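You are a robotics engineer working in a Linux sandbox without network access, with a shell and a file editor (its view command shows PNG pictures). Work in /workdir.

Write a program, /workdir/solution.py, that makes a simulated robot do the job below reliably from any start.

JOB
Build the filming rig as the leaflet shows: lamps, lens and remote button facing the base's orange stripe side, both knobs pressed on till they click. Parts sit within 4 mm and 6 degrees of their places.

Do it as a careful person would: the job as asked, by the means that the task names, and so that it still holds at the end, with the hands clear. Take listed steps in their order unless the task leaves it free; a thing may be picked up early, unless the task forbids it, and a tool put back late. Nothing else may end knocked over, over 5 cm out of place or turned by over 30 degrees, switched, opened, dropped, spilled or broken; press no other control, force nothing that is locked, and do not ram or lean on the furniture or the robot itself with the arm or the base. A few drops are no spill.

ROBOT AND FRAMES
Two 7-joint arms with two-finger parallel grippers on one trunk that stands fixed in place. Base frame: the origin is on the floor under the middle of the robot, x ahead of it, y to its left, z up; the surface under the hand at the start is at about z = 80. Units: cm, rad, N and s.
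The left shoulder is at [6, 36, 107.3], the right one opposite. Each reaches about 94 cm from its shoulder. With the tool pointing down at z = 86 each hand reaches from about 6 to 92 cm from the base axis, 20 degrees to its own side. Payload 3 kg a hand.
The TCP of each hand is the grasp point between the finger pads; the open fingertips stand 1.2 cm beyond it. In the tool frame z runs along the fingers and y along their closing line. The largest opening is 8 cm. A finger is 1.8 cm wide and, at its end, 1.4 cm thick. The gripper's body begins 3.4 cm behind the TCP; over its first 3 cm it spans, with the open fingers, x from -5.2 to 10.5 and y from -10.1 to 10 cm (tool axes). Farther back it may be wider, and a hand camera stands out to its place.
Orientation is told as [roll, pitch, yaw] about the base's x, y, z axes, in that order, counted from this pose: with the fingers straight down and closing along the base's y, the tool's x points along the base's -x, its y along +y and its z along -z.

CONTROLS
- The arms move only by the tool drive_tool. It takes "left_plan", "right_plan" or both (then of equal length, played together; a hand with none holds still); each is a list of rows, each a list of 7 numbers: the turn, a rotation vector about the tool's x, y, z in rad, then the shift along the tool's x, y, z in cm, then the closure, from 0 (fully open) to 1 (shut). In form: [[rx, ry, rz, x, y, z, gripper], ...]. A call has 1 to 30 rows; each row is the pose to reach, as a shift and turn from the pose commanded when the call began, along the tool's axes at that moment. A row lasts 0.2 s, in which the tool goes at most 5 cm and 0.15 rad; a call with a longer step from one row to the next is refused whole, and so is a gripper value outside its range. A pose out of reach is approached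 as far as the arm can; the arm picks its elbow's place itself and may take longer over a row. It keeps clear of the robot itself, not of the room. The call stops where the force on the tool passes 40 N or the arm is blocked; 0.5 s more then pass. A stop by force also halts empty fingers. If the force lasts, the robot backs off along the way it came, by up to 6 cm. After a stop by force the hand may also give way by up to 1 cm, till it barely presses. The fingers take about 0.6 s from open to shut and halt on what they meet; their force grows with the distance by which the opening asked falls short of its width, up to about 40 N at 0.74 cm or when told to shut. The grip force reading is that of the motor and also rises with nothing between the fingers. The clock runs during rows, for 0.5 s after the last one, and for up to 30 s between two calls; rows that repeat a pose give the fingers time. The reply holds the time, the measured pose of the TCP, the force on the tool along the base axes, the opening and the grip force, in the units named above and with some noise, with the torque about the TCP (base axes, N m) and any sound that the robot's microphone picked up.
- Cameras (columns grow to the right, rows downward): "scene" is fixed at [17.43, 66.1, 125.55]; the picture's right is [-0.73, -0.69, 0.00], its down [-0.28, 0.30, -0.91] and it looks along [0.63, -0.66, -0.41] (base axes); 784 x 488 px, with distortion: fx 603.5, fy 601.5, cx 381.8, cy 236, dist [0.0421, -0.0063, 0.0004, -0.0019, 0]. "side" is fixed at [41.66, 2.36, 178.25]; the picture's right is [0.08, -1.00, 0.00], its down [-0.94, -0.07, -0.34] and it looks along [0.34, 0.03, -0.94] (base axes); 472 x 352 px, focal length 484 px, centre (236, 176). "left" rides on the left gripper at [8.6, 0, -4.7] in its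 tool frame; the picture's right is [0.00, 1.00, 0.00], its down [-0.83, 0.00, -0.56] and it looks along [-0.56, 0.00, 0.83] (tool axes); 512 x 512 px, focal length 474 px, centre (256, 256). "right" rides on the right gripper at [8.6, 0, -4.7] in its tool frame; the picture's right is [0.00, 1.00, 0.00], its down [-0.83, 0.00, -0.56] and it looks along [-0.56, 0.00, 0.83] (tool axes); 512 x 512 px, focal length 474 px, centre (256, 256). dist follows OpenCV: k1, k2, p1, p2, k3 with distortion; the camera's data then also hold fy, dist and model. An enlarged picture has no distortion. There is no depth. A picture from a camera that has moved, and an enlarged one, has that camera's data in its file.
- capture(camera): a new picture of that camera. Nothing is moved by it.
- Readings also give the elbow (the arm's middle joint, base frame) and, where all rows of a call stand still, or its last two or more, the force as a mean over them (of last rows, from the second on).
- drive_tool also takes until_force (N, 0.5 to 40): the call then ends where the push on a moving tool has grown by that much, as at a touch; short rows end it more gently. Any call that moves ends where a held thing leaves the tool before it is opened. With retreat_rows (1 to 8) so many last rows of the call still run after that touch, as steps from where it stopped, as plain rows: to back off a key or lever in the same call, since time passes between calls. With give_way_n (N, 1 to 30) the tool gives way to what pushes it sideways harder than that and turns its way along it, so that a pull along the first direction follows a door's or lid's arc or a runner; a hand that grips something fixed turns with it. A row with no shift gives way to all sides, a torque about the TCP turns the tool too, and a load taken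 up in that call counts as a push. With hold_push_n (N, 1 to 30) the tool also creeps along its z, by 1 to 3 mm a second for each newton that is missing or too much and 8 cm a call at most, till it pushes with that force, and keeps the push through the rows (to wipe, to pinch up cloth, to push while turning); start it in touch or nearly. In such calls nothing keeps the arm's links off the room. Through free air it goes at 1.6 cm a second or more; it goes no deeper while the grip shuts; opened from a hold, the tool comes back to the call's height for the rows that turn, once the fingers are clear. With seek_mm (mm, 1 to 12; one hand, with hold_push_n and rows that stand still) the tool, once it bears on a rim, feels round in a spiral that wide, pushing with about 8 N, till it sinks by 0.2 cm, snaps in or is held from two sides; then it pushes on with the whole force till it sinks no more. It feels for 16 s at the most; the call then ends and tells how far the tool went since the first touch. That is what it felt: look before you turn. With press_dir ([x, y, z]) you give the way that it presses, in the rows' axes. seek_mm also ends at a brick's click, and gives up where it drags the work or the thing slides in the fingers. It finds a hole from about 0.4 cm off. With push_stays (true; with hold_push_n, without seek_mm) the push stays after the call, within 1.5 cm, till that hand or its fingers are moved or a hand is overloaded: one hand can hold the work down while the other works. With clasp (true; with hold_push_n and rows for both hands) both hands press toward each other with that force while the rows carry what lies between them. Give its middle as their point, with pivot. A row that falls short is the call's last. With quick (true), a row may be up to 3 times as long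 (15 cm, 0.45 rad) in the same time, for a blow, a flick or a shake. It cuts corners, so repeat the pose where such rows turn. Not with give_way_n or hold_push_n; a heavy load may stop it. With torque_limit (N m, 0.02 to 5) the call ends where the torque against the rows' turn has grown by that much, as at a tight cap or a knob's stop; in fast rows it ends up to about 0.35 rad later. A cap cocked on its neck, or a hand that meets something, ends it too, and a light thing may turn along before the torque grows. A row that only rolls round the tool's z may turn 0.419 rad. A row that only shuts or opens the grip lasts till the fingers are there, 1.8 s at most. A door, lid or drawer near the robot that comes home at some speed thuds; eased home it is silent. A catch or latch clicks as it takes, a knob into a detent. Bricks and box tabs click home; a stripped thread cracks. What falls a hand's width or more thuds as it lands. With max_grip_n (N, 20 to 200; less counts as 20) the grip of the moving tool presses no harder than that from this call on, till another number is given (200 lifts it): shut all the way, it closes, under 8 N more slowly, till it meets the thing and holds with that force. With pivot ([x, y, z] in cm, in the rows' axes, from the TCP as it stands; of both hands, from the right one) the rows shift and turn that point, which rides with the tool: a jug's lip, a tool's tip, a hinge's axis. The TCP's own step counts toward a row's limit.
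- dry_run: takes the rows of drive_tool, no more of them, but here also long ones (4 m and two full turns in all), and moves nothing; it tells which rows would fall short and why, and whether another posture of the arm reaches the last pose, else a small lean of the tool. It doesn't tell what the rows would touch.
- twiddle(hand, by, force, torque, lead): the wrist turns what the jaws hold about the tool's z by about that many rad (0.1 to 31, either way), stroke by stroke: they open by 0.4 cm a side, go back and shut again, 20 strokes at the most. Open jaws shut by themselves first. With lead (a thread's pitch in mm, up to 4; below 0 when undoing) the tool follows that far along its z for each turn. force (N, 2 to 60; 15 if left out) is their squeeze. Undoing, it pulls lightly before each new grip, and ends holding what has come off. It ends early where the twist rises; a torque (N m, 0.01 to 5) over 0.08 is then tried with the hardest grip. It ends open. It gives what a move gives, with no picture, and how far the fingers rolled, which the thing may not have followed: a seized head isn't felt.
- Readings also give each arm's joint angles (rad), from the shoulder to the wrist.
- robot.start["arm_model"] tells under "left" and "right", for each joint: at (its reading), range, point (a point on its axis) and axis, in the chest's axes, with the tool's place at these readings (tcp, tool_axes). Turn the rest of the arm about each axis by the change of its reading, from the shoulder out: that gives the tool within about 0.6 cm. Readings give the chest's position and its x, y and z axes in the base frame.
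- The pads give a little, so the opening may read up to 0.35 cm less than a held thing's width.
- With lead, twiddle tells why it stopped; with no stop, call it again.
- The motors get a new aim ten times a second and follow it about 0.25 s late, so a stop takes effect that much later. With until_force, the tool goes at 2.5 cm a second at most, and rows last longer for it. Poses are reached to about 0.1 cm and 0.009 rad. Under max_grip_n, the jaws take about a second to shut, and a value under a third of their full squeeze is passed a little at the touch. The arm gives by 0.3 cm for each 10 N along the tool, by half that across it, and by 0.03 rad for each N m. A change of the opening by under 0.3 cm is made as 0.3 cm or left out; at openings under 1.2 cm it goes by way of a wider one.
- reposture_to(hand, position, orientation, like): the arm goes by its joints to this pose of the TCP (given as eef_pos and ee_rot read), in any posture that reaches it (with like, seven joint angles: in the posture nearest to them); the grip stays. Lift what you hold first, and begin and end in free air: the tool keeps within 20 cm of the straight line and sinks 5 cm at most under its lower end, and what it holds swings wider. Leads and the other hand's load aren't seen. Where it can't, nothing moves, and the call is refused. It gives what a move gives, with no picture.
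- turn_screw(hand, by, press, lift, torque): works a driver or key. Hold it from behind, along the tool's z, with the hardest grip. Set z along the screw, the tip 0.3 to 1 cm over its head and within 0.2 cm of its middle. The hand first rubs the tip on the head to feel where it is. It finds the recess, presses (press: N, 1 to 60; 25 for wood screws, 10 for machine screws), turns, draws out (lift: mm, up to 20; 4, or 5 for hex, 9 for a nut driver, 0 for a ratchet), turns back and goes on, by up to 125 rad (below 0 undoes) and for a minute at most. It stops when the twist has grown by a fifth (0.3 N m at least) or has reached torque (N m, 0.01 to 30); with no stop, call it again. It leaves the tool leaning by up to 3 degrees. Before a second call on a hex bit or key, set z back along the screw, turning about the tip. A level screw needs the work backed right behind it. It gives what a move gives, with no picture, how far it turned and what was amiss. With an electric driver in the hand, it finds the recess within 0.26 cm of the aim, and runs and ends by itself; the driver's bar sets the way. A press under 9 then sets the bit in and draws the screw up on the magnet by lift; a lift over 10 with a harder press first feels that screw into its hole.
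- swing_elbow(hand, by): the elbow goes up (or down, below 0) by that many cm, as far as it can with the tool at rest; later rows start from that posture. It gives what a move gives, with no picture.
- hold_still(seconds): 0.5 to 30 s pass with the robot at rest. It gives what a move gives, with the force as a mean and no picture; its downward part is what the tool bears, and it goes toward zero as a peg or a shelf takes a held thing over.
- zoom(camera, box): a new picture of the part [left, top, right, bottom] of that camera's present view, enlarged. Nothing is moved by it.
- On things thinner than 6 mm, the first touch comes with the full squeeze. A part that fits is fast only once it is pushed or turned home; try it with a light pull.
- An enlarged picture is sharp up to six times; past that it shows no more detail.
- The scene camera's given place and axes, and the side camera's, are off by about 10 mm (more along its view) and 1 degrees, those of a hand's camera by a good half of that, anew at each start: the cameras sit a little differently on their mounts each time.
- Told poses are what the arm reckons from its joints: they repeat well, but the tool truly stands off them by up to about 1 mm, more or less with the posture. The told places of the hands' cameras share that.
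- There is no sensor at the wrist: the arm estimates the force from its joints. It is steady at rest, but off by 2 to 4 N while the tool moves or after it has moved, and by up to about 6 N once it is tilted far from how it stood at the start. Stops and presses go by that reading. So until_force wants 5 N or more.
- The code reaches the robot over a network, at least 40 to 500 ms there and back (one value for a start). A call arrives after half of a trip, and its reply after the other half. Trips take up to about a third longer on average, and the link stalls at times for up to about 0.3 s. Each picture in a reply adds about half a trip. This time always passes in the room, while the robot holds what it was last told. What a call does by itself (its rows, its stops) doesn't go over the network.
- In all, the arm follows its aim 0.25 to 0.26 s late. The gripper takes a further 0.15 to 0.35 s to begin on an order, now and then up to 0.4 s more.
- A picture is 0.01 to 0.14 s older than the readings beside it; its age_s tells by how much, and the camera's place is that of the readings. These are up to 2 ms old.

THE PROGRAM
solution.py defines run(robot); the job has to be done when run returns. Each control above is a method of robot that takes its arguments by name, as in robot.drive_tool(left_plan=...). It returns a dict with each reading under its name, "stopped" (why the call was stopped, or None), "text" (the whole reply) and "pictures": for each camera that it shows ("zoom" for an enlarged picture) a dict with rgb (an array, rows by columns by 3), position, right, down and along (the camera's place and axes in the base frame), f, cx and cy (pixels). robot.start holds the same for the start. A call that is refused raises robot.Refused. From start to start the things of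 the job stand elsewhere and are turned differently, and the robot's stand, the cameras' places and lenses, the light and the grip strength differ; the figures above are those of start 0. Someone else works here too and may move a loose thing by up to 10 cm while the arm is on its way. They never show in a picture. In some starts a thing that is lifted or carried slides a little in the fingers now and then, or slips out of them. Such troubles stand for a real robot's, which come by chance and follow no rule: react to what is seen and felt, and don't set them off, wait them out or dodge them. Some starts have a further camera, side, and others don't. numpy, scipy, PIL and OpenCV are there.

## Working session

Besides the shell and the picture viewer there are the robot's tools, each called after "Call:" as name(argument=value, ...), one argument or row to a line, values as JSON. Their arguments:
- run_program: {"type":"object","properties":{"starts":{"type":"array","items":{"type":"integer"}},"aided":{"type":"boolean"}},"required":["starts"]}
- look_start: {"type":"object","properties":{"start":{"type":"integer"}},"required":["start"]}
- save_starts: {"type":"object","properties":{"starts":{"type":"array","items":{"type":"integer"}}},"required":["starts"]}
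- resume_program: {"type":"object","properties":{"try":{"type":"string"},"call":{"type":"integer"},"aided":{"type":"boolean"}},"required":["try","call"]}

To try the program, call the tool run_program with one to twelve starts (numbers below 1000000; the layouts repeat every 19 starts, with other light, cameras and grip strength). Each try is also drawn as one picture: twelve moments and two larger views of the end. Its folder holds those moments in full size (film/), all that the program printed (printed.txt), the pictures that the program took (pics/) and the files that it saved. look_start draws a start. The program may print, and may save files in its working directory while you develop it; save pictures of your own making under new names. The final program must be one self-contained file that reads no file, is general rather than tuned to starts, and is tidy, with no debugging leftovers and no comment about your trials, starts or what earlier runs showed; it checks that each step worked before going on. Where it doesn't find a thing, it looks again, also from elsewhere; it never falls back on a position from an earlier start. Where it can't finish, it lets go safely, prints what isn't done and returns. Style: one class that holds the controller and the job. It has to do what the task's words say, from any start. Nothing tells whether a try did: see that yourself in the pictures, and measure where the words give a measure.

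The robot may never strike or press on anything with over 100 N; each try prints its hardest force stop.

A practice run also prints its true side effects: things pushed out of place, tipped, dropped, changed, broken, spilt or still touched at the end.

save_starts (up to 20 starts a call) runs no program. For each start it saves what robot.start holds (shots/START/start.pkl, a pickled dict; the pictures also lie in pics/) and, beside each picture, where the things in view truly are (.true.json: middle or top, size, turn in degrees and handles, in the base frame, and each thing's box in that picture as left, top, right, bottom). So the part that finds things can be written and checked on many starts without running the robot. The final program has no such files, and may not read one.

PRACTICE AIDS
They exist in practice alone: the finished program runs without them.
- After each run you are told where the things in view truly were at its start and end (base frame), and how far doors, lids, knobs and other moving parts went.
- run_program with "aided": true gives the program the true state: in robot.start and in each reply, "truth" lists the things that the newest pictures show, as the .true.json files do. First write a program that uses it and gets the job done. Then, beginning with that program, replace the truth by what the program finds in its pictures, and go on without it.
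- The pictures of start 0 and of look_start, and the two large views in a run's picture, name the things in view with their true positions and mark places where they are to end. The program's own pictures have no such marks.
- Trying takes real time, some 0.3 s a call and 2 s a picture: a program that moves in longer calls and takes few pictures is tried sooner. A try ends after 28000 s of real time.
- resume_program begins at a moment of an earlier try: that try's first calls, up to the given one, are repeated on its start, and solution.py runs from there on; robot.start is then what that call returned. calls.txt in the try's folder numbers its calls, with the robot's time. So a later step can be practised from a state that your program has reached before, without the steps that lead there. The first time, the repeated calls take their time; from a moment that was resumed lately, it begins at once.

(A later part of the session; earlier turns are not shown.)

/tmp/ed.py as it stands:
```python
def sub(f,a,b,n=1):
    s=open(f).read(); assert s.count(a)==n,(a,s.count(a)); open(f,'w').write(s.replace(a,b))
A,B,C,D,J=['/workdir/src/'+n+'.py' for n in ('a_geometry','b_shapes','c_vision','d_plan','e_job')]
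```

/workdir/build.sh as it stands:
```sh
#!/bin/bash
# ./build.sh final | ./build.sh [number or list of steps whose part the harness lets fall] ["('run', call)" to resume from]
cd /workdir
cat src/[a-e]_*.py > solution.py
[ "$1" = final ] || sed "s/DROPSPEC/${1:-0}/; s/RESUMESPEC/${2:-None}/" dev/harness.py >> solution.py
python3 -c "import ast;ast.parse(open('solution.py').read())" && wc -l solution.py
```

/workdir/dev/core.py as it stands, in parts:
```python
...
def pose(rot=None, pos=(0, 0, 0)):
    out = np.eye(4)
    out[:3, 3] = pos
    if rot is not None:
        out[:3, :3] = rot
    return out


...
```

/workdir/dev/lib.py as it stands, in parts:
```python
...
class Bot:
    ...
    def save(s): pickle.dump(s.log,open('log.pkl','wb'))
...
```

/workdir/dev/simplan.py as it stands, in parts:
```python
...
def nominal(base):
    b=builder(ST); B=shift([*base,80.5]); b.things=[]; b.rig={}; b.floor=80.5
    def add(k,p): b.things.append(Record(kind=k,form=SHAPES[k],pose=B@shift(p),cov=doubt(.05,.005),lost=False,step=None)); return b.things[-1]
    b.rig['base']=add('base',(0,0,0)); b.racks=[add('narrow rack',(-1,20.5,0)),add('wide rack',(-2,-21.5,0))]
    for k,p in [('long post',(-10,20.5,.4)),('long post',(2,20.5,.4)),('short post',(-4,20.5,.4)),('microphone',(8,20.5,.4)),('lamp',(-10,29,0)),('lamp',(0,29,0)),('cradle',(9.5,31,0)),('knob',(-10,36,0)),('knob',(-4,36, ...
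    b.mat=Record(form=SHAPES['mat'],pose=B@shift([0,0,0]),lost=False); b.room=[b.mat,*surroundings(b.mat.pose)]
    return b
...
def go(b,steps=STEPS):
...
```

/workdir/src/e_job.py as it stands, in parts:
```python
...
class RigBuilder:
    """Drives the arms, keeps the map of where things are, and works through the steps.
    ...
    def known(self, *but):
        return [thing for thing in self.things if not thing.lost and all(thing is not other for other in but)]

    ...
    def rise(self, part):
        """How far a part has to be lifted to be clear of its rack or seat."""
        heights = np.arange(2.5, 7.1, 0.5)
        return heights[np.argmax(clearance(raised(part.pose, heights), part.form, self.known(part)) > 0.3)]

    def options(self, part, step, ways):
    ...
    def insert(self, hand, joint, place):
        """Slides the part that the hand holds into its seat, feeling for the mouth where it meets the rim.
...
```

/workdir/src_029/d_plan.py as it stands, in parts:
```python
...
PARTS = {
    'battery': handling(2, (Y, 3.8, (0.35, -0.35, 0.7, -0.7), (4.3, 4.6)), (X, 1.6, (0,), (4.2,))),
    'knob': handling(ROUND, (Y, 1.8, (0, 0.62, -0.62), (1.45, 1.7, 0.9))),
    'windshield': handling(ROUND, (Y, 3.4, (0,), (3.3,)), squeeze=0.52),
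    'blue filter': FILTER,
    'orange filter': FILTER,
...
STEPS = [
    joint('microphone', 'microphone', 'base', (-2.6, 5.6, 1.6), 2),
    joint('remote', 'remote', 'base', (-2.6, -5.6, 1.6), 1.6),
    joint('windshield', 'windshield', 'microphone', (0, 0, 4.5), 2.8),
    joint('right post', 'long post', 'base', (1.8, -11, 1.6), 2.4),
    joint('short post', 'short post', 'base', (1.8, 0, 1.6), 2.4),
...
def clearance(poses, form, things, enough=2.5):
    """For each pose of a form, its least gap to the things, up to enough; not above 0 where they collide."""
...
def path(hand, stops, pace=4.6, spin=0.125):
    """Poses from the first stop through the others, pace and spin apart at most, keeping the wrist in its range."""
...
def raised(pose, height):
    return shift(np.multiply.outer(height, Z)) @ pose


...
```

View /tmp/end029.png

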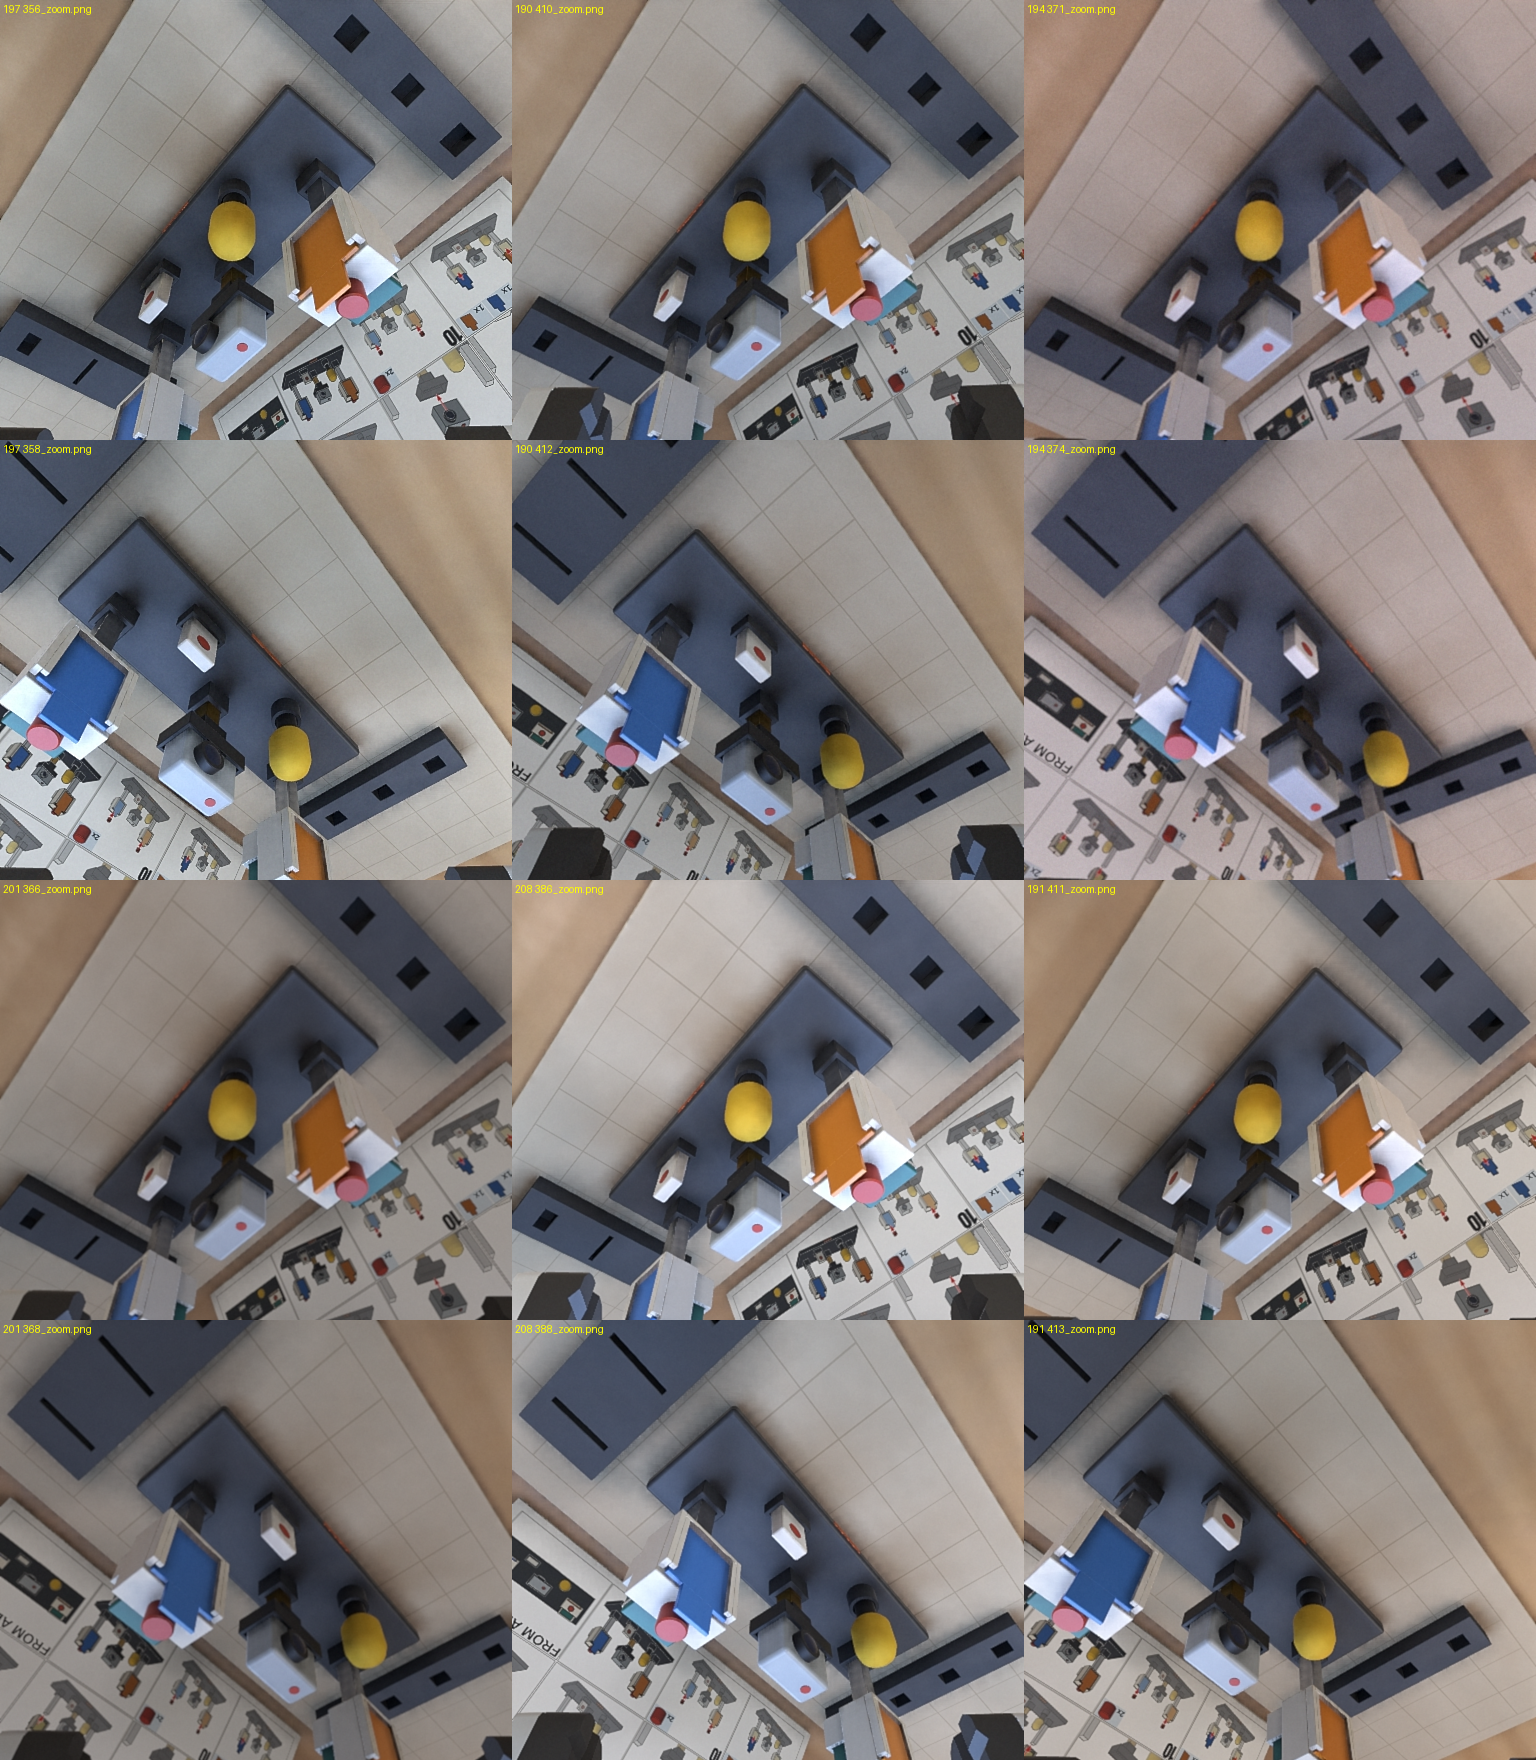

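View /workdir/runs/029_start191/film.png

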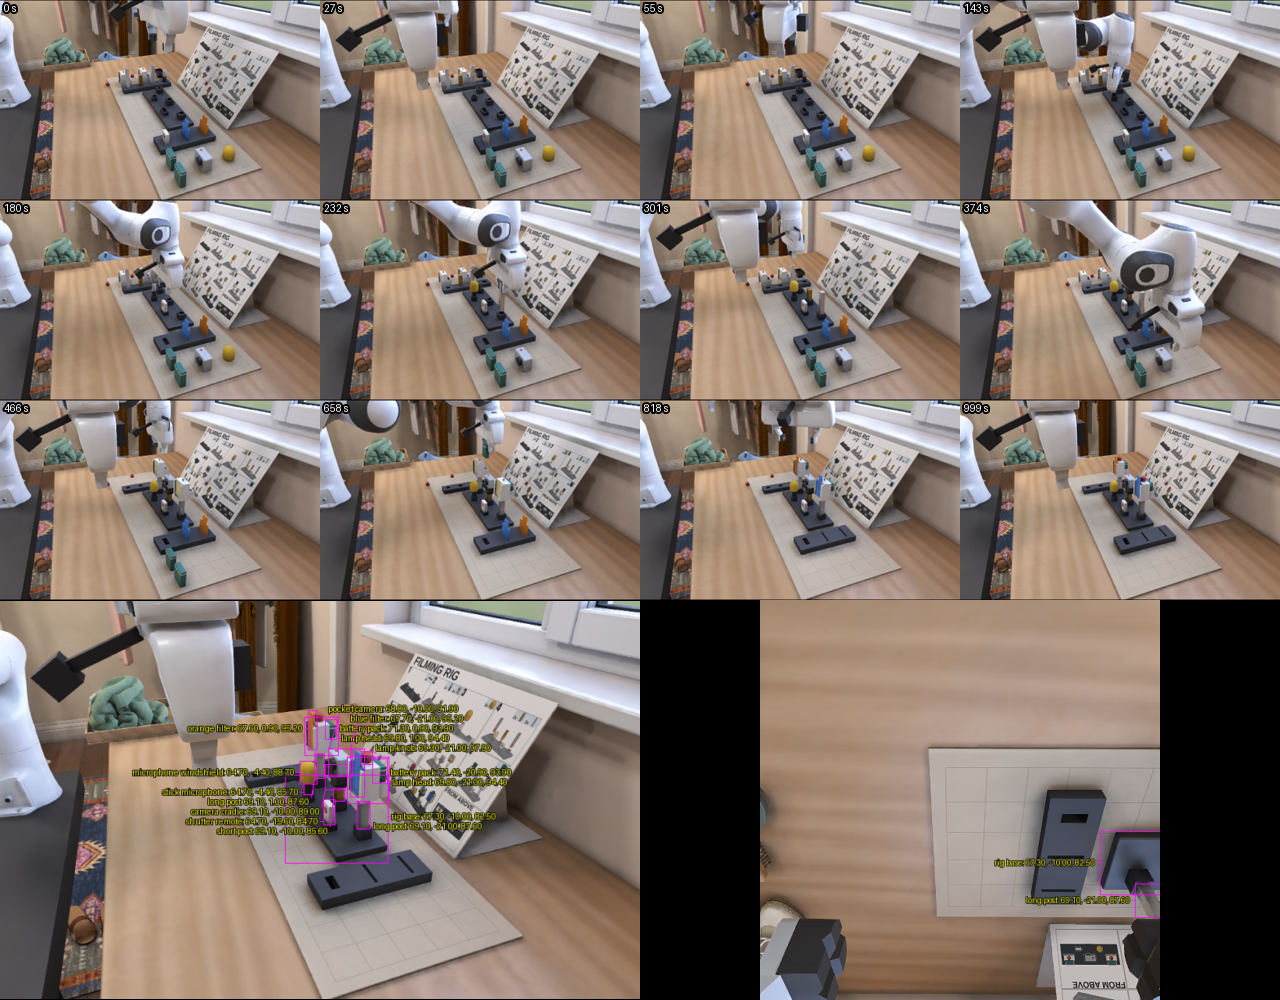

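```bash
cd /workdir && python3 - <<'E'
from PIL import Image, ImageDraw
import glob,os
fs=sorted(glob.glob('runs/029_start194/pics/*_zoom.png'))
sel=fs[:2]+fs[12:58]
W=8
im=Image.new('RGB',(W*240,((len(sel)+W-1)//W)*240))
for k,f in enumerate(sel):
    a=Image.open(f).convert('RGB').resize((240,240)); ImageDraw.Draw(a).text((3,3),os.path.basename(f),fill=(255,255,0))
    im.paste(a,((k%W)*240,(k//W)*240))
im.save('/tmp/m194.png')
E
```

```text
(no output)
```

View /tmp/m194.png

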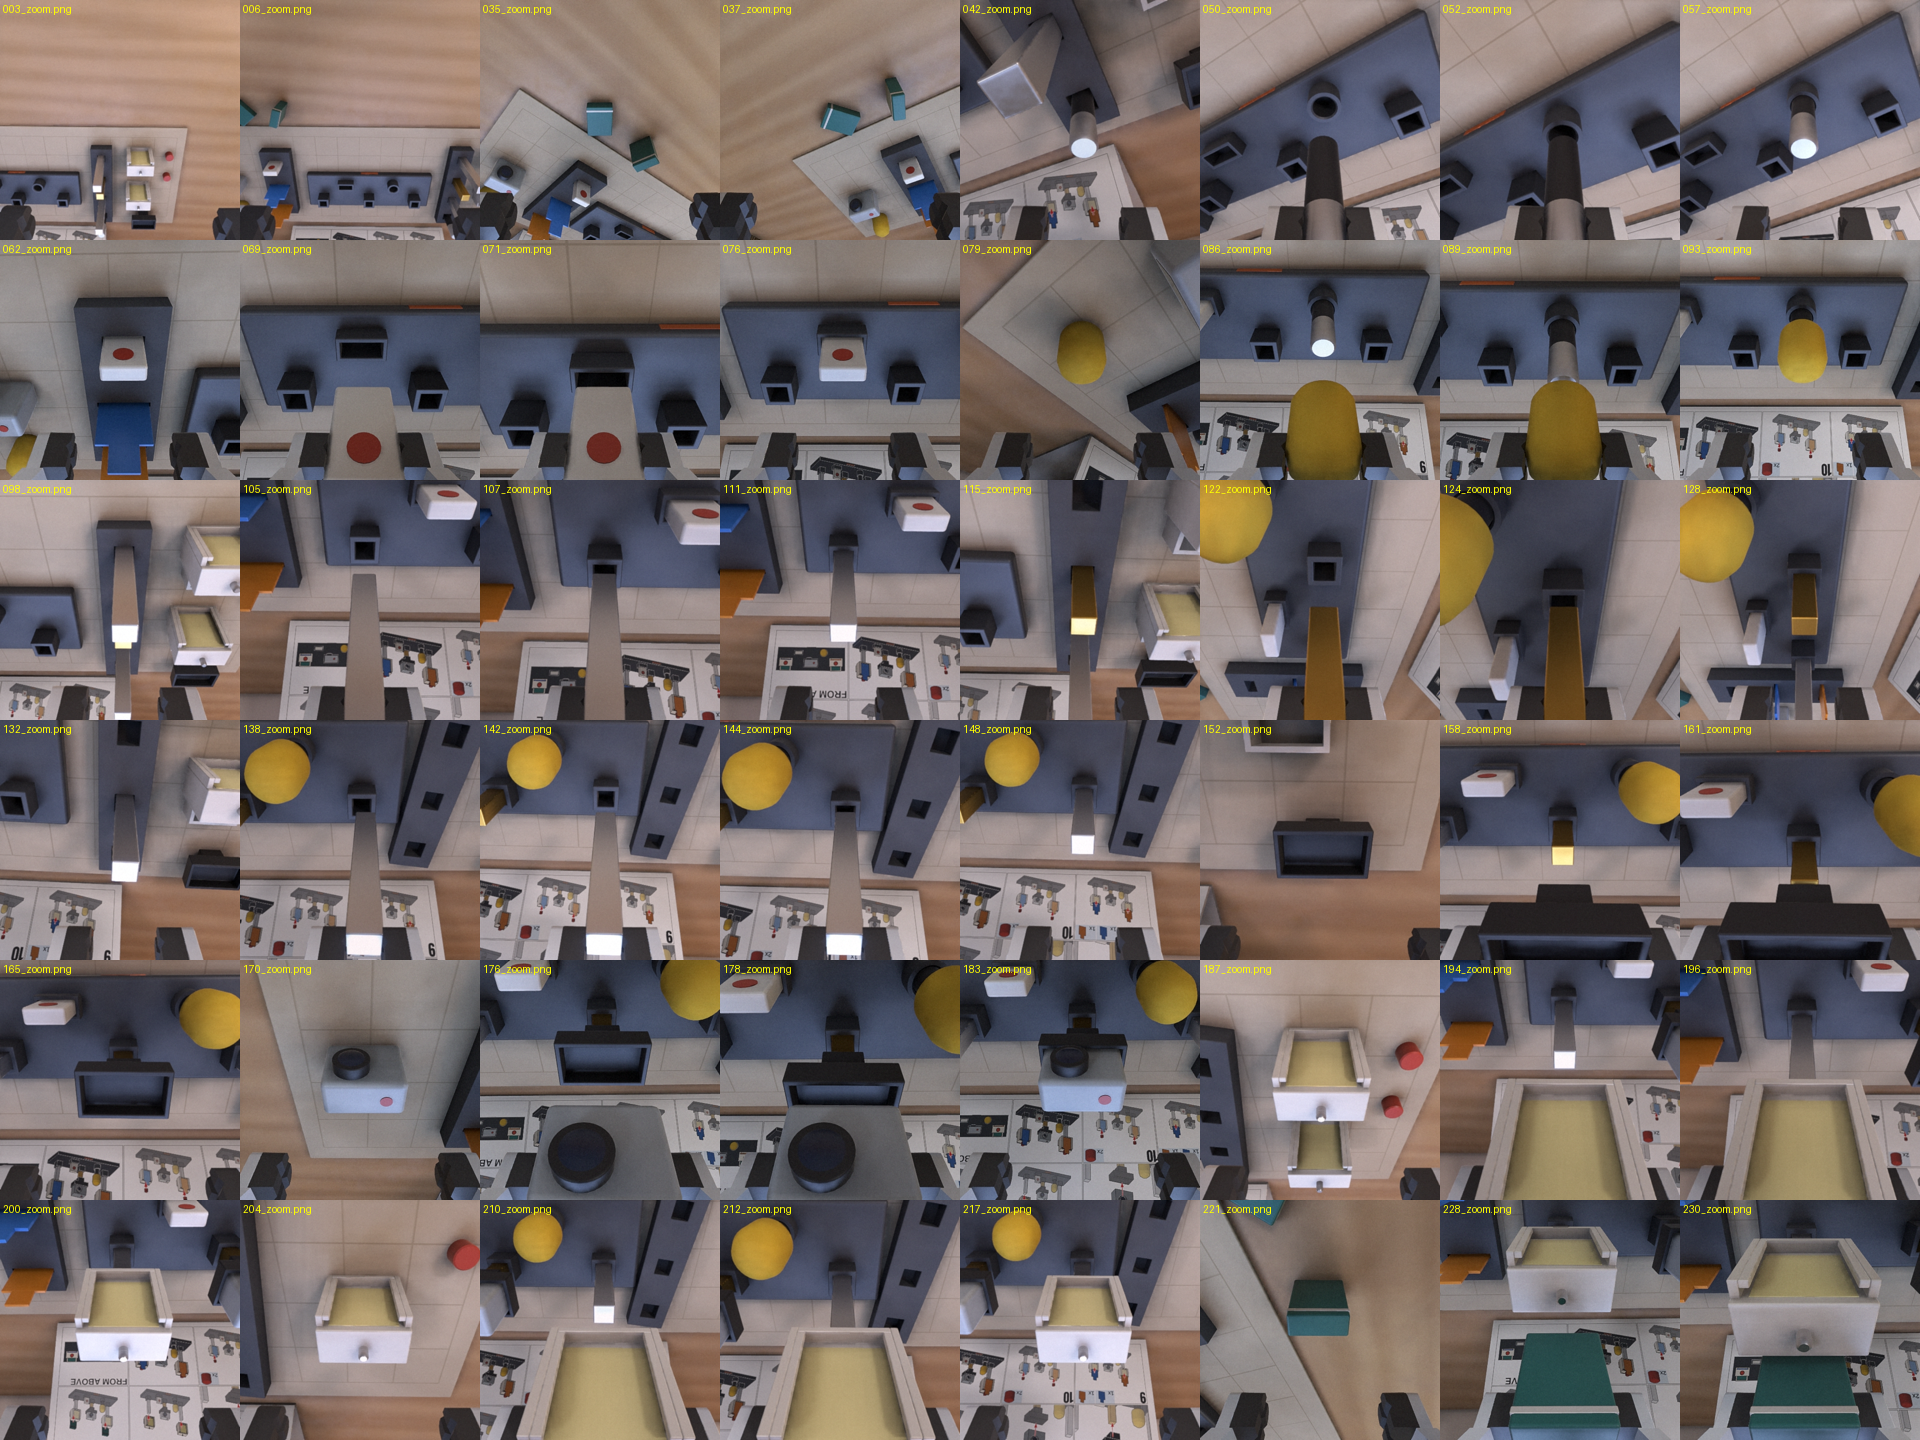

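```bash
cd /workdir && export OMP_NUM_THREADS=1 && python3 - <<'E'
exec(open('/tmp/ed.py').read())
sub(J,'''        """How far a part has to be lifted to be clear of its rack or seat."""
        heights = np.arange(2.5, 7.1, 0.5)
        return heights[np.argmax(clearance(raised(part.pose, heights), part.form, self.known(part)) > 0.3)]
''','''        """How far a part has to be lifted to be clear of its rack or seat, even if it hangs lower than it was taken."""
        heights = np.arange(2.5, 7.1, 0.5)
        free = clearance(raised(part.pose, heights), part.form, self.known(part)) > 0.3
        return heights[free.argmax()] + 1.5 * PARTS[part.kind].racked
''')
E
awk 'length>120' src/*.py
cat > /tmp/sp.py <<'E'
import sys; sys.path.insert(0,'/workdir/dev')
from simplan import *
if sys.argv[1]=='old':
    def rise(self, part):
        heights = np.arange(2.5, 7.1, 0.5)
        return heights[np.argmax(clearance(raised(part.pose, heights), part.form, self.known(part)) > 0.3)]
    RigBuilder.rise=rise
for a in sys.argv[2:]:
    print(a); b=nominal([float(x) for x in a.split(',')])
    for st in STEPS:
        if PARTS[st.kind].racked: go(b,[st])
        else:
            p=[p for p in b.things if p.kind==st.kind and not p.step][0]; p.step=st; b.rig[st.name]=p; p.pose=b.rig[st.parent].pose@st.seat
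E
(timeout 400 python3 /tmp/sp.py old 77.3,5 77.3,-5 67.3,-15 > /tmp/old.txt 2>&1 & timeout 400 python3 /tmp/sp.py new 77.3,5 77.3,-5 67.3,-15 > /tmp/new.txt 2>&1; wait); sed 's/ cpu.*//' /tmp/old.txt > /tmp/o; sed 's/ cpu.*//' /tmp/new.txt > /tmp/n; cat /tmp/n; echo; diff /tmp/o /tmp/n
```

```text
77.3,5
   microphone     l  1.3 w1.8  [0.  0.  5.9] [-3. -6.] -30 3.0 0.26 -> [-3. -6.] -30 9.9 2.5
   remote         r  1.2 w3  [0.  0.  4.2] [ 0. -0.] 0 14.9 1.15 -> [ 0. -0.] 0 3.4 0.3
   right post     l  1.9 w1.58  [0.  0.  9.3] [ -0. -24.] 0 26.0 2.5 -> [ -0. -24.] 0 3.1 2.5
   short post     l  1.2 w1.58  [0.  0.  5.9] [-0. -7.] 0 15.0 0.49 -> [-7.  0.] -90 2.2 1.12
   left post      l  0.5 w1.58  [0.  0.  9.3] [ 0. -0.] 0 6.6 2.5 -> [ 0. -0.] 0 4.7 1.65
   orange filter  r  8.2 w0.3 STATION blue filter [0.  0.8 7.9] [15. -0.] 90 3.7 2.5 -> [15. -0.] 90 4.3 0.22
   orange filter  l  3.5 w2.4  [0.  0.  7.5] [ -0. -24.] 0 3.9 0.48 -> [  0. -24.] 0 13.4 0.48
   blue filter    r  2.7 w0.3  [0.  0.8 7.9] [15. -0.] 90 10.1 2.5 -> [15. -0.] 90 4.3 0.22
77.3,-5
   microphone     l  1.8 w1.8  [0.  0.  5.9] [-3. -6.] -30 1.2 0.26 -> [-3. -6.] -30 5.9 2.5
   remote         r  1.1 w3  [0.  0.  4.2] [ 0. -0.] 0 17.2 1.15 -> [ 0. -0.] 0 7.4 0.3
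   right post     r  0.9 w1.58  [0.  0.  9.3] [ 0. -7.] 0 2.5 2.5 -> [ 0. -7.] 0 7.2 2.5
   short post     l  3.7 w1.58  [0.  0.  6.6] [ -0. -15.] 0 15.2 1.12 -> [ -0. -15.] 0 1.3 0.11
   left post      l  0.7 w1.58  [0.  0.  9.3] [-0. -7.] 0 6.9 2.5 -> [-0. -7.] 0 3.9 1.7
   orange filter  r  5.6 w0.3  [0.  0.8 7.9] [34. -0.] 90 4.8 2.5 -> [34. -0.] 90 2.6 0.19
   blue filter    r  2.2 w0.3  [0.  0.  7.9] [ 0. -0.] 90 10.7 2.2 -> [ 0. -0.] 90 5.2 0.13
67.3,-15
   microphone     l  0.6 w1.8  [0.  0.  5.9] [ 0. -0.] -30 5.0 0.92 -> [ 0. -0.] -30 6.5 2.35
   remote         r  1.0 w3  [0.  0.  4.2] [ 0. -0.] 0 27.9 1.15 -> [ 0. -0.] 0 20.0 0.3
   right post     r  0.5 w1.58  [0.  0.  9.3] [ 0. -0.] 90 14.6 1.7 -> [ 0. -0.] 0 16.6 2.5
   short post     l  1.4 w1.58  [0.  0.  5.9] [ -0. -15.] 0 20.2 1.12 -> [-15.   0.] -90 2.7 0.74
   left post      l  0.6 w1.58  [0.  0.  9.3] [ 0. -0.] 0 10.3 2.5 -> [ 0. -0.] 0 5.8 1.65
   orange filter  r  2.2 w0.3  [0.  0.  7.9] [ 0. -0.] 90 14.8 2.2 -> [ 0. -0.] 90 10.0 0.13
   blue filter    r  2.2 w0.3  [0.  0.  7.9] [ 0. -0.] 90 21.3 2.2 -> [ 0. -0.] 90 16.9 0.13

8c8
<    orange filter  l  3.5 w2.4  [0.  0.  7.5] [ -0. -24.] 0 3.9 0.48 -> [ -0. -24.] 0 13.4 0.48
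---
>    orange filter  l  3.5 w2.4  [0.  0.  7.5] [ -0. -24.] 0 3.9 0.48 -> [  0. -24.] 0 13.4 0.48
13c13
<    right post     r  0.9 w1.58  [0.  0.  9.3] [-0. -7.] 0 2.5 2.5 -> [-0. -7.] 0 7.2 2.5
---
>    right post     r  0.9 w1.58  [0.  0.  9.3] [ 0. -7.] 0 2.5 2.5 -> [ 0. -7.] 0 7.2 2.5
```

```bash
cd /workdir && ./build.sh final && rm -rf src_030 && cp -r src src_030 && md5sum solution.py
```

```text
1703 solution.py
7ccee6d124c640602e5fee7a59d2cc96  solution.py
```

Call:
run_program(
  starts=[184,185,187,192,205,207],
)

```text
start 184: the program ran to its end; ended at 1083 s after 459 calls; force stops 0; side effects: none; picture: runs/030_start184/film.png
truly, at the start (base frame, cm): rig base middle [77.3, 5.0, 82.5], turned -90.0 degrees; long post middle [67.3, 25.5, 86.4], turned -90.0 degrees; long post middle [79.3, 25.5, 86.4], turned -90.0 degrees; short post middle [73.3, 25.5, 84.4], turned -90.0 degrees; lamp head middle [68.0, 34.0, 84.0], turned -90.0 degrees; battery pack middle [66.8, -25.0, 83.1], turned -90.0 degrees; orange filter middle [82.0, -16.5, 84.8], turned -90.0 degrees; lamp head middle [78.0, 34.0, 84.0], turned -90.0 degrees; battery pack middle [66.8, -31.0, 83.1], turned -90.0 degrees; blue filter middle [75.5, -16.5, 84.8], turned -90.0 degrees; camera cradle middle [86.8, 36.0, 82.2], turned -90.0 degrees; pocket camera middle [74.9, -28.0, 82.8], turned -90.0 degrees; stick microphone middle [85.3, 25.5, 84.5], turned -90.0 degrees; microphone windshield middle [83.8, -28.0, 82.6], turned -90.0 degrees; shutter remote middle [68.8, -16.5, 83.5], turned -90.0 degrees; lamp knob middle [67.3, 41.0, 81.2], turned -90.0 degrees
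truly, at the end (base frame, cm): rig base middle [77.3, 5.0, 82.5], turned -90.0 degrees; long post middle [79.1, -6.0, 87.6], turned -90.0 degrees; long post middle [79.1, 16.0, 87.6], turned -90.0 degrees; short post middle [79.1, 5.0, 85.6], turned 180.0 degrees; lamp head middle [79.8, -6.1, 94.4], turned -90.0 degrees; battery pack middle [81.3, -6.0, 93.9], turned -90.0 degrees; orange filter middle [77.6, 16.0, 95.2], turned -90.0 degrees; lamp head middle [79.8, 16.0, 94.4], turned -90.0 degrees; battery pack middle [81.3, 15.9, 93.9], turned -90.0 degrees; blue filter middle [77.7, -6.1, 95.2], turned -90.0 degrees; camera cradle middle [79.1, 5.0, 89.0], turned -90.0 degrees; pocket camera middle [78.7, 5.0, 91.9], turned -90.0 degrees; stick microphone middle [74.7, 10.6, 85.7], turned -150.0 degrees; microphone windshield middle [74.7, 10.6, 88.7], turned -102.0 degrees; shutter remote middle [74.7, -0.6, 84.7], turned -90.0 degrees; lamp knob middle [79.3, 16.0, 97.9], turned -82.0 degrees
Setback: the microphone slipped out of the fingers.
Setback: the battery slipped out of the fingers.
The rig is built.

start 185: the program ran to its end; ended at 806 s after 362 calls; force stops 0; side effects: none; picture: runs/030_start185/film.png
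truly, at the start (base frame, cm): rig base middle [72.3, 0.0, 82.5], turned -90.0 degrees; long post middle [62.3, 20.5, 86.4], turned -90.0 degrees; long post middle [74.3, 20.5, 86.4], turned -90.0 degrees; short post middle [68.3, 20.5, 84.4], turned -90.0 degrees; lamp head middle [63.0, 29.0, 84.0], turned -90.0 degrees; battery pack middle [61.8, -30.0, 83.1], turned -90.0 degrees; orange filter middle [77.0, -21.5, 84.8], turned -90.0 degrees; lamp head middle [73.0, 29.0, 84.0], turned -90.0 degrees; battery pack middle [50.6, -28.4, 82.6], turned -73.0 degrees; blue filter middle [70.5, -21.5, 84.8], turned -90.0 degrees; camera cradle middle [81.8, 31.0, 82.2], turned -90.0 degrees; pocket camera middle [69.9, -33.0, 82.8], turned -90.0 degrees; stick microphone middle [80.3, 20.5, 84.5], turned -90.0 degrees; microphone windshield middle [78.8, -33.0, 82.6], turned -90.0 degrees; shutter remote middle [63.8, -21.5, 83.5], turned -90.0 degrees; lamp knob middle [62.3, 36.0, 81.2], turned -90.0 degrees
truly, at the end (base frame, cm): rig base middle [72.3, 0.0, 82.5], turned -90.0 degrees; long post middle [74.1, -11.0, 87.6], turned 180.0 degrees; long post middle [74.1, 11.0, 87.6], turned -90.0 degrees; short post middle [74.1, 0.0, 85.6], turned 180.0 degrees; lamp head middle [74.8, -11.0, 94.4], turned -90.0 degrees; battery pack middle [76.3, 11.0, 93.9], turned -90.0 degrees; orange filter middle [72.6, 11.0, 95.2], turned -90.0 degrees; lamp head middle [74.8, 11.0, 94.4], turned -90.0 degrees; battery pack middle [76.2, -11.0, 93.9], turned -90.0 degrees; blue filter middle [72.6, -11.1, 95.2], turned -90.0 degrees; camera cradle middle [74.1, 0.0, 89.0], turned 90.0 degrees; pocket camera middle [73.8, 0.0, 91.9], turned -90.0 degrees; stick microphone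 middle [69.7, 5.6, 85.7], turned -92.0 degrees; microphone windshield middle [69.7, 5.6, 88.7], turned -57.0 degrees; shutter remote middle [69.6, -5.6, 84.7], turned -90.0 degrees; lamp knob middle [74.3, 11.0, 97.9], turned -104.0 degrees
Setback: the battery slipped out of the fingers.
The rig is built.

start 187: the program ran to its end; ended at 991 s after 422 calls; force stops 0; side effects: none; picture: runs/030_start187/film.png
truly, at the start (base frame, cm): rig base middle [77.3, 0.0, 82.5], turned -90.0 degrees; long post middle [67.3, 20.5, 86.4], turned -90.0 degrees; long post middle [79.3, 20.5, 86.4], turned -90.0 degrees; short post middle [73.3, 20.5, 84.4], turned -90.0 degrees; lamp head middle [68.0, 29.0, 84.0], turned -90.0 degrees; battery pack middle [66.8, -30.0, 83.1], turned -90.0 degrees; orange filter middle [82.0, -21.5, 84.8], turned -90.0 degrees; lamp head middle [78.0, 29.0, 84.0], turned -90.0 degrees; battery pack middle [54.4, -29.8, 82.6], turned 164.0 degrees; blue filter middle [75.5, -21.5, 84.8], turned -90.0 degrees; camera cradle middle [86.8, 31.0, 82.2], turned -90.0 degrees; pocket camera middle [74.9, -33.0, 82.8], turned -90.0 degrees; stick microphone middle [85.3, 20.5, 84.5], turned -90.0 degrees; microphone windshield middle [83.8, -33.0, 82.6], turned -90.0 degrees; shutter remote middle [68.8, -21.5, 83.5], turned -90.0 degrees; lamp knob middle [67.3, 36.0, 81.2], turned -90.0 degrees
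truly, at the end (base frame, cm): rig base middle [77.3, 0.0, 82.5], turned -90.0 degrees; long post middle [79.1, -11.0, 87.6], turned -90.0 degrees; long post middle [79.1, 11.0, 87.6], turned -90.0 degrees; short post middle [79.1, 0.0, 85.6], turned 180.0 degrees; lamp head middle [79.8, 11.0, 94.4], turned -90.0 degrees; battery pack middle [81.4, -11.0, 93.9], turned -90.0 degrees; orange filter middle [77.6, 11.0, 95.2], turned -90.0 degrees; lamp head middle [79.8, -11.0, 94.4], turned -90.0 degrees; battery pack middle [81.3, 10.9, 93.9], turned -90.0 degrees; blue filter middle [77.7, -10.9, 95.2], turned -90.0 degrees; camera cradle middle [79.1, 0.0, 89.0], turned -90.0 degrees; pocket camera middle [78.8, 0.0, 91.9], turned -90.0 degrees; stick microphone middle [74.7, 5.6, 85.7], turned -118.0 degrees; microphone windshield middle [74.7, 5.6, 88.7], turned -125.0 degrees; shutter remote middle [74.7, -5.6, 84.7], turned -89.0 degrees; lamp knob middle [79.3, 11.0, 97.9], turned -86.0 degrees
Setback: the battery slipped out of the fingers.
The rig is built.

start 192: the program ran to its end; ended at 772 s after 354 calls; force stops 0; side effects: none; picture: runs/030_start192/film.png
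truly, at the start (base frame, cm): rig base middle [77.3, 5.0, 82.5], turned -90.0 degrees; long post middle [67.3, 25.5, 86.4], turned -90.0 degrees; long post middle [79.3, 25.5, 86.4], turned -90.0 degrees; short post middle [73.3, 25.5, 84.4], turned -90.0 degrees; lamp head middle [53.5, 16.5, 83.5], turned -77.0 degrees; battery pack middle [55.9, -19.9, 82.6], turned 52.0 degrees; orange filter middle [82.0, -16.5, 84.8], turned -90.0 degrees; lamp head middle [78.0, 34.0, 84.0], turned -90.0 degrees; battery pack middle [66.8, -31.0, 83.1], turned -90.0 degrees; blue filter middle [75.5, -16.5, 84.8], turned -90.0 degrees; camera cradle middle [86.8, 36.0, 82.2], turned -90.0 degrees; pocket camera middle [74.9, -28.0, 82.8], turned -90.0 degrees; stick microphone middle [85.3, 25.5, 84.5], turned -90.0 degrees; microphone windshield middle [83.8, -28.0, 82.6], turned -90.0 degrees; shutter remote middle [68.8, -16.5, 83.5], turned -90.0 degrees; lamp knob middle [67.3, 41.0, 81.2], turned -90.0 degrees
truly, at the end (base frame, cm): rig base middle [77.3, 5.0, 82.5], turned -90.0 degrees; long post middle [79.1, -6.0, 87.6], turned -90.0 degrees; long post middle [79.1, 16.0, 87.6], turned -90.0 degrees; short post middle [79.1, 5.0, 85.6], turned 180.0 degrees; lamp head middle [79.8, -6.0, 94.4], turned -90.0 degrees; battery pack middle [81.3, 16.0, 93.9], turned 90.0 degrees; orange filter middle [77.6, 16.0, 95.2], turned -90.0 degrees; lamp head middle [79.8, 16.0, 94.4], turned -90.0 degrees; battery pack middle [81.3, -6.0, 93.9], turned -90.0 degrees; blue filter middle [77.6, -6.0, 95.2], turned -90.0 degrees; camera cradle middle [79.1, 5.0, 89.0], turned -91.0 degrees; pocket camera middle [78.7, 5.0, 91.9], turned -91.0 degrees; stick microphone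 middle [74.7, 10.6, 85.7], turned -146.0 degrees; microphone windshield middle [74.7, 10.7, 88.7], turned -115.0 degrees; shutter remote middle [74.7, -0.6, 84.7], turned -90.0 degrees; lamp knob middle [79.2, 16.0, 97.9], turned -86.0 degrees
The rig is built.

start 205: the program ran to its end; ended at 700 s after 321 calls; force stops 0; side effects: none; picture: runs/030_start205/film.png
truly, at the start (base frame, cm): rig base middle [67.3, -5.0, 82.5], turned -90.0 degrees; long post middle [57.3, 15.5, 86.4], turned -90.0 degrees; long post middle [69.3, 15.5, 86.4], turned -90.0 degrees; short post middle [63.3, 15.5, 84.4], turned -90.0 degrees; lamp head middle [58.0, 24.0, 84.0], turned -90.0 degrees; battery pack middle [56.8, -35.0, 83.1], turned -90.0 degrees; orange filter middle [72.0, -26.5, 84.8], turned -90.0 degrees; lamp head middle [68.0, 24.0, 84.0], turned -90.0 degrees; battery pack middle [42.3, -26.1, 82.6], turned -97.0 degrees; blue filter middle [65.5, -26.5, 84.8], turned -90.0 degrees; camera cradle middle [76.8, 26.0, 82.2], turned -90.0 degrees; pocket camera middle [64.9, -38.0, 82.8], turned -90.0 degrees; stick microphone middle [75.3, 15.5, 84.5], turned -90.0 degrees; microphone windshield middle [73.8, -38.0, 82.6], turned -90.0 degrees; shutter remote middle [58.8, -26.5, 83.5], turned -90.0 degrees; lamp knob middle [49.4, 30.8, 81.0], turned 88.0 degrees
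truly, at the end (base frame, cm): rig base middle [67.3, -5.0, 82.5], turned -90.0 degrees; long post middle [69.1, -16.0, 87.6], turned 180.0 degrees; long post middle [69.1, 6.0, 87.6], turned -90.0 degrees; short post middle [69.1, -5.0, 85.6], turned 180.0 degrees; lamp head middle [69.8, -16.0, 94.4], turned -90.0 degrees; battery pack middle [71.4, -16.0, 93.9], turned -90.0 degrees; orange filter middle [67.6, 5.9, 95.2], turned -90.0 degrees; lamp head middle [69.8, 6.0, 94.4], turned -90.0 degrees; battery pack middle [71.3, 6.0, 93.9], turned -90.0 degrees; blue filter middle [67.7, -16.1, 95.2], turned -90.0 degrees; camera cradle middle [69.1, -5.0, 89.0], turned -90.0 degrees; pocket camera middle [68.7, -4.9, 91.9], turned -90.0 degrees; stick microphone middle [64.7, 0.6, 85.7], turned -94.0 degrees; microphone windshield middle [64.7, 0.6, 88.7], turned -59.0 degrees; shutter remote middle [64.7, -10.6, 84.7], turned -90.0 degrees; lamp knob middle [69.2, -16.0, 97.9], turned -91.0 degrees
The rig is built.

start 207: the program ran to its end; ended at 745 s after 355 calls; force stops 0; side effects: none; picture: runs/030_start207/film.png
truly, at the start (base frame, cm): rig base middle [77.3, -5.0, 82.5], turned -90.0 degrees; long post middle [67.3, 15.5, 86.4], turned -90.0 degrees; long post middle [79.3, 15.5, 86.4], turned -90.0 degrees; short post middle [73.3, 15.5, 84.4], turned -90.0 degrees; lamp head middle [68.0, 24.0, 84.0], turned -90.0 degrees; battery pack middle [57.3, -25.2, 82.6], turned -33.0 degrees; orange filter middle [82.0, -26.5, 84.8], turned -90.0 degrees; lamp head middle [78.0, 24.0, 84.0], turned -90.0 degrees; battery pack middle [53.8, -34.1, 82.6], turned 151.0 degrees; blue filter middle [75.5, -26.5, 84.8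], turned -90.0 degrees; camera cradle middle [86.8, 26.0, 82.2], turned -90.0 degrees; pocket camera middle [74.9, -38.0, 82.8], turned -90.0 degrees; stick microphone middle [85.3, 15.5, 84.5], turned -90.0 degrees; microphone windshield middle [83.8, -38.0, 82.6], turned -90.0 degrees; shutter remote middle [68.8, -26.5, 83.5], turned -90.0 degrees; lamp knob middle [67.3, 31.0, 81.2], turned -90.0 degrees
truly, at the end (base frame, cm): rig base middle [77.3, -5.0, 82.5], turned -90.0 degrees; long post middle [79.1, -16.0, 87.6], turned -90.0 degrees; long post middle [79.1, 6.0, 87.6], turned -90.0 degrees; short post middle [79.1, -5.0, 85.6], turned -90.0 degrees; lamp head middle [79.8, 6.0, 94.4], turned -90.0 degrees; battery pack middle [81.3, -16.0, 93.9], turned -90.0 degrees; orange filter middle [77.7, 5.9, 95.2], turned -90.0 degrees; lamp head middle [79.8, -16.0, 94.4], turned -90.0 degrees; battery pack middle [81.4, 6.0, 93.9], turned -90.0 degrees; blue filter middle [77.6, -16.1, 95.2], turned -90.0 degrees; camera cradle middle [79.1, -5.0, 89.0], turned -90.0 degrees; pocket camera middle [78.8, -5.0, 91.9], turned -90.0 degrees; stick microphone middle [74.7, 0.6, 85.7], turned -119.0 degrees; microphone windshield middle [74.7, 0.6, 88.7], turned -58.0 degrees; shutter remote middle [74.7, -10.6, 84.7], turned -90.0 degrees; lamp knob middle [79.2, 6.0, 97.9], turned -91.0 degrees
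The rig is built.
```

```bash
cd /workdir && cat > /tmp/ends.py <<'E'
from PIL import Image, ImageDraw
import glob,os,sys
run=sys.argv[1]; S=sys.argv[2:]
im=Image.new('RGB',(4*400,((len(S)+1)//2)*400))
for k,s in enumerate(S):
    fs=sorted(glob.glob(f'runs/{run}_start{s}/pics/*_zoom.png'))[-2:]
    for j,f in enumerate(fs):
        a=Image.open(f).convert('RGB').resize((400,400)); ImageDraw.Draw(a).text((3,3),f'{s} {os.path.basename(f)}',fill=(255,255,0))
        im.paste(a,(((k%2)*2+j)*400,(k//2)*400))
im.save('/tmp/ends.png')
E
python3 /tmp/ends.py 030 184 185 187 192 205 207; cat > /tmp/teal.py <<'E'
from PIL import Image, ImageDraw
import glob,os,sys,numpy as np
rows=[]
for r in sys.argv[1:]:
    fs=sorted(glob.glob(f'runs/{r}/pics/*_zoom.png'))[12:]
    def teal(f):
        a=np.array(Image.open(f).convert('RGB').resize((128,128))).astype(float)[30:,35:93]
        return ((a[...,1]>1.35*a[...,0])&(a[...,2]>1.1*a[...,0])&(a[...,2]<1.3*a[...,1])&(a[...,1]>30)).mean()
    t=[teal(f) for f in fs]; i0=next(i for i,v in enumerate(t) if v>.04 and i>25)
    rows+=[(r[-3:],f) for f in fs[i0:i0+30]]
W=10; n=180
im=Image.new('RGB',(W*n,((len(rows)+W-1)//W)*n))
for k,(s,f) in enumerate(rows):
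    a=Image.open(f).convert('RGB').resize((n,n)); ImageDraw.Draw(a).text((3,3),s+' '+os.path.basename(f)[:3],fill=(255,255,0)); im.paste(a,((k%W)*n,(k//W)*n))
im.save('/tmp/teal.png')
E
python3 /tmp/teal.py 030_start184 030_start185 030_start187
```

```text
(no output)
```

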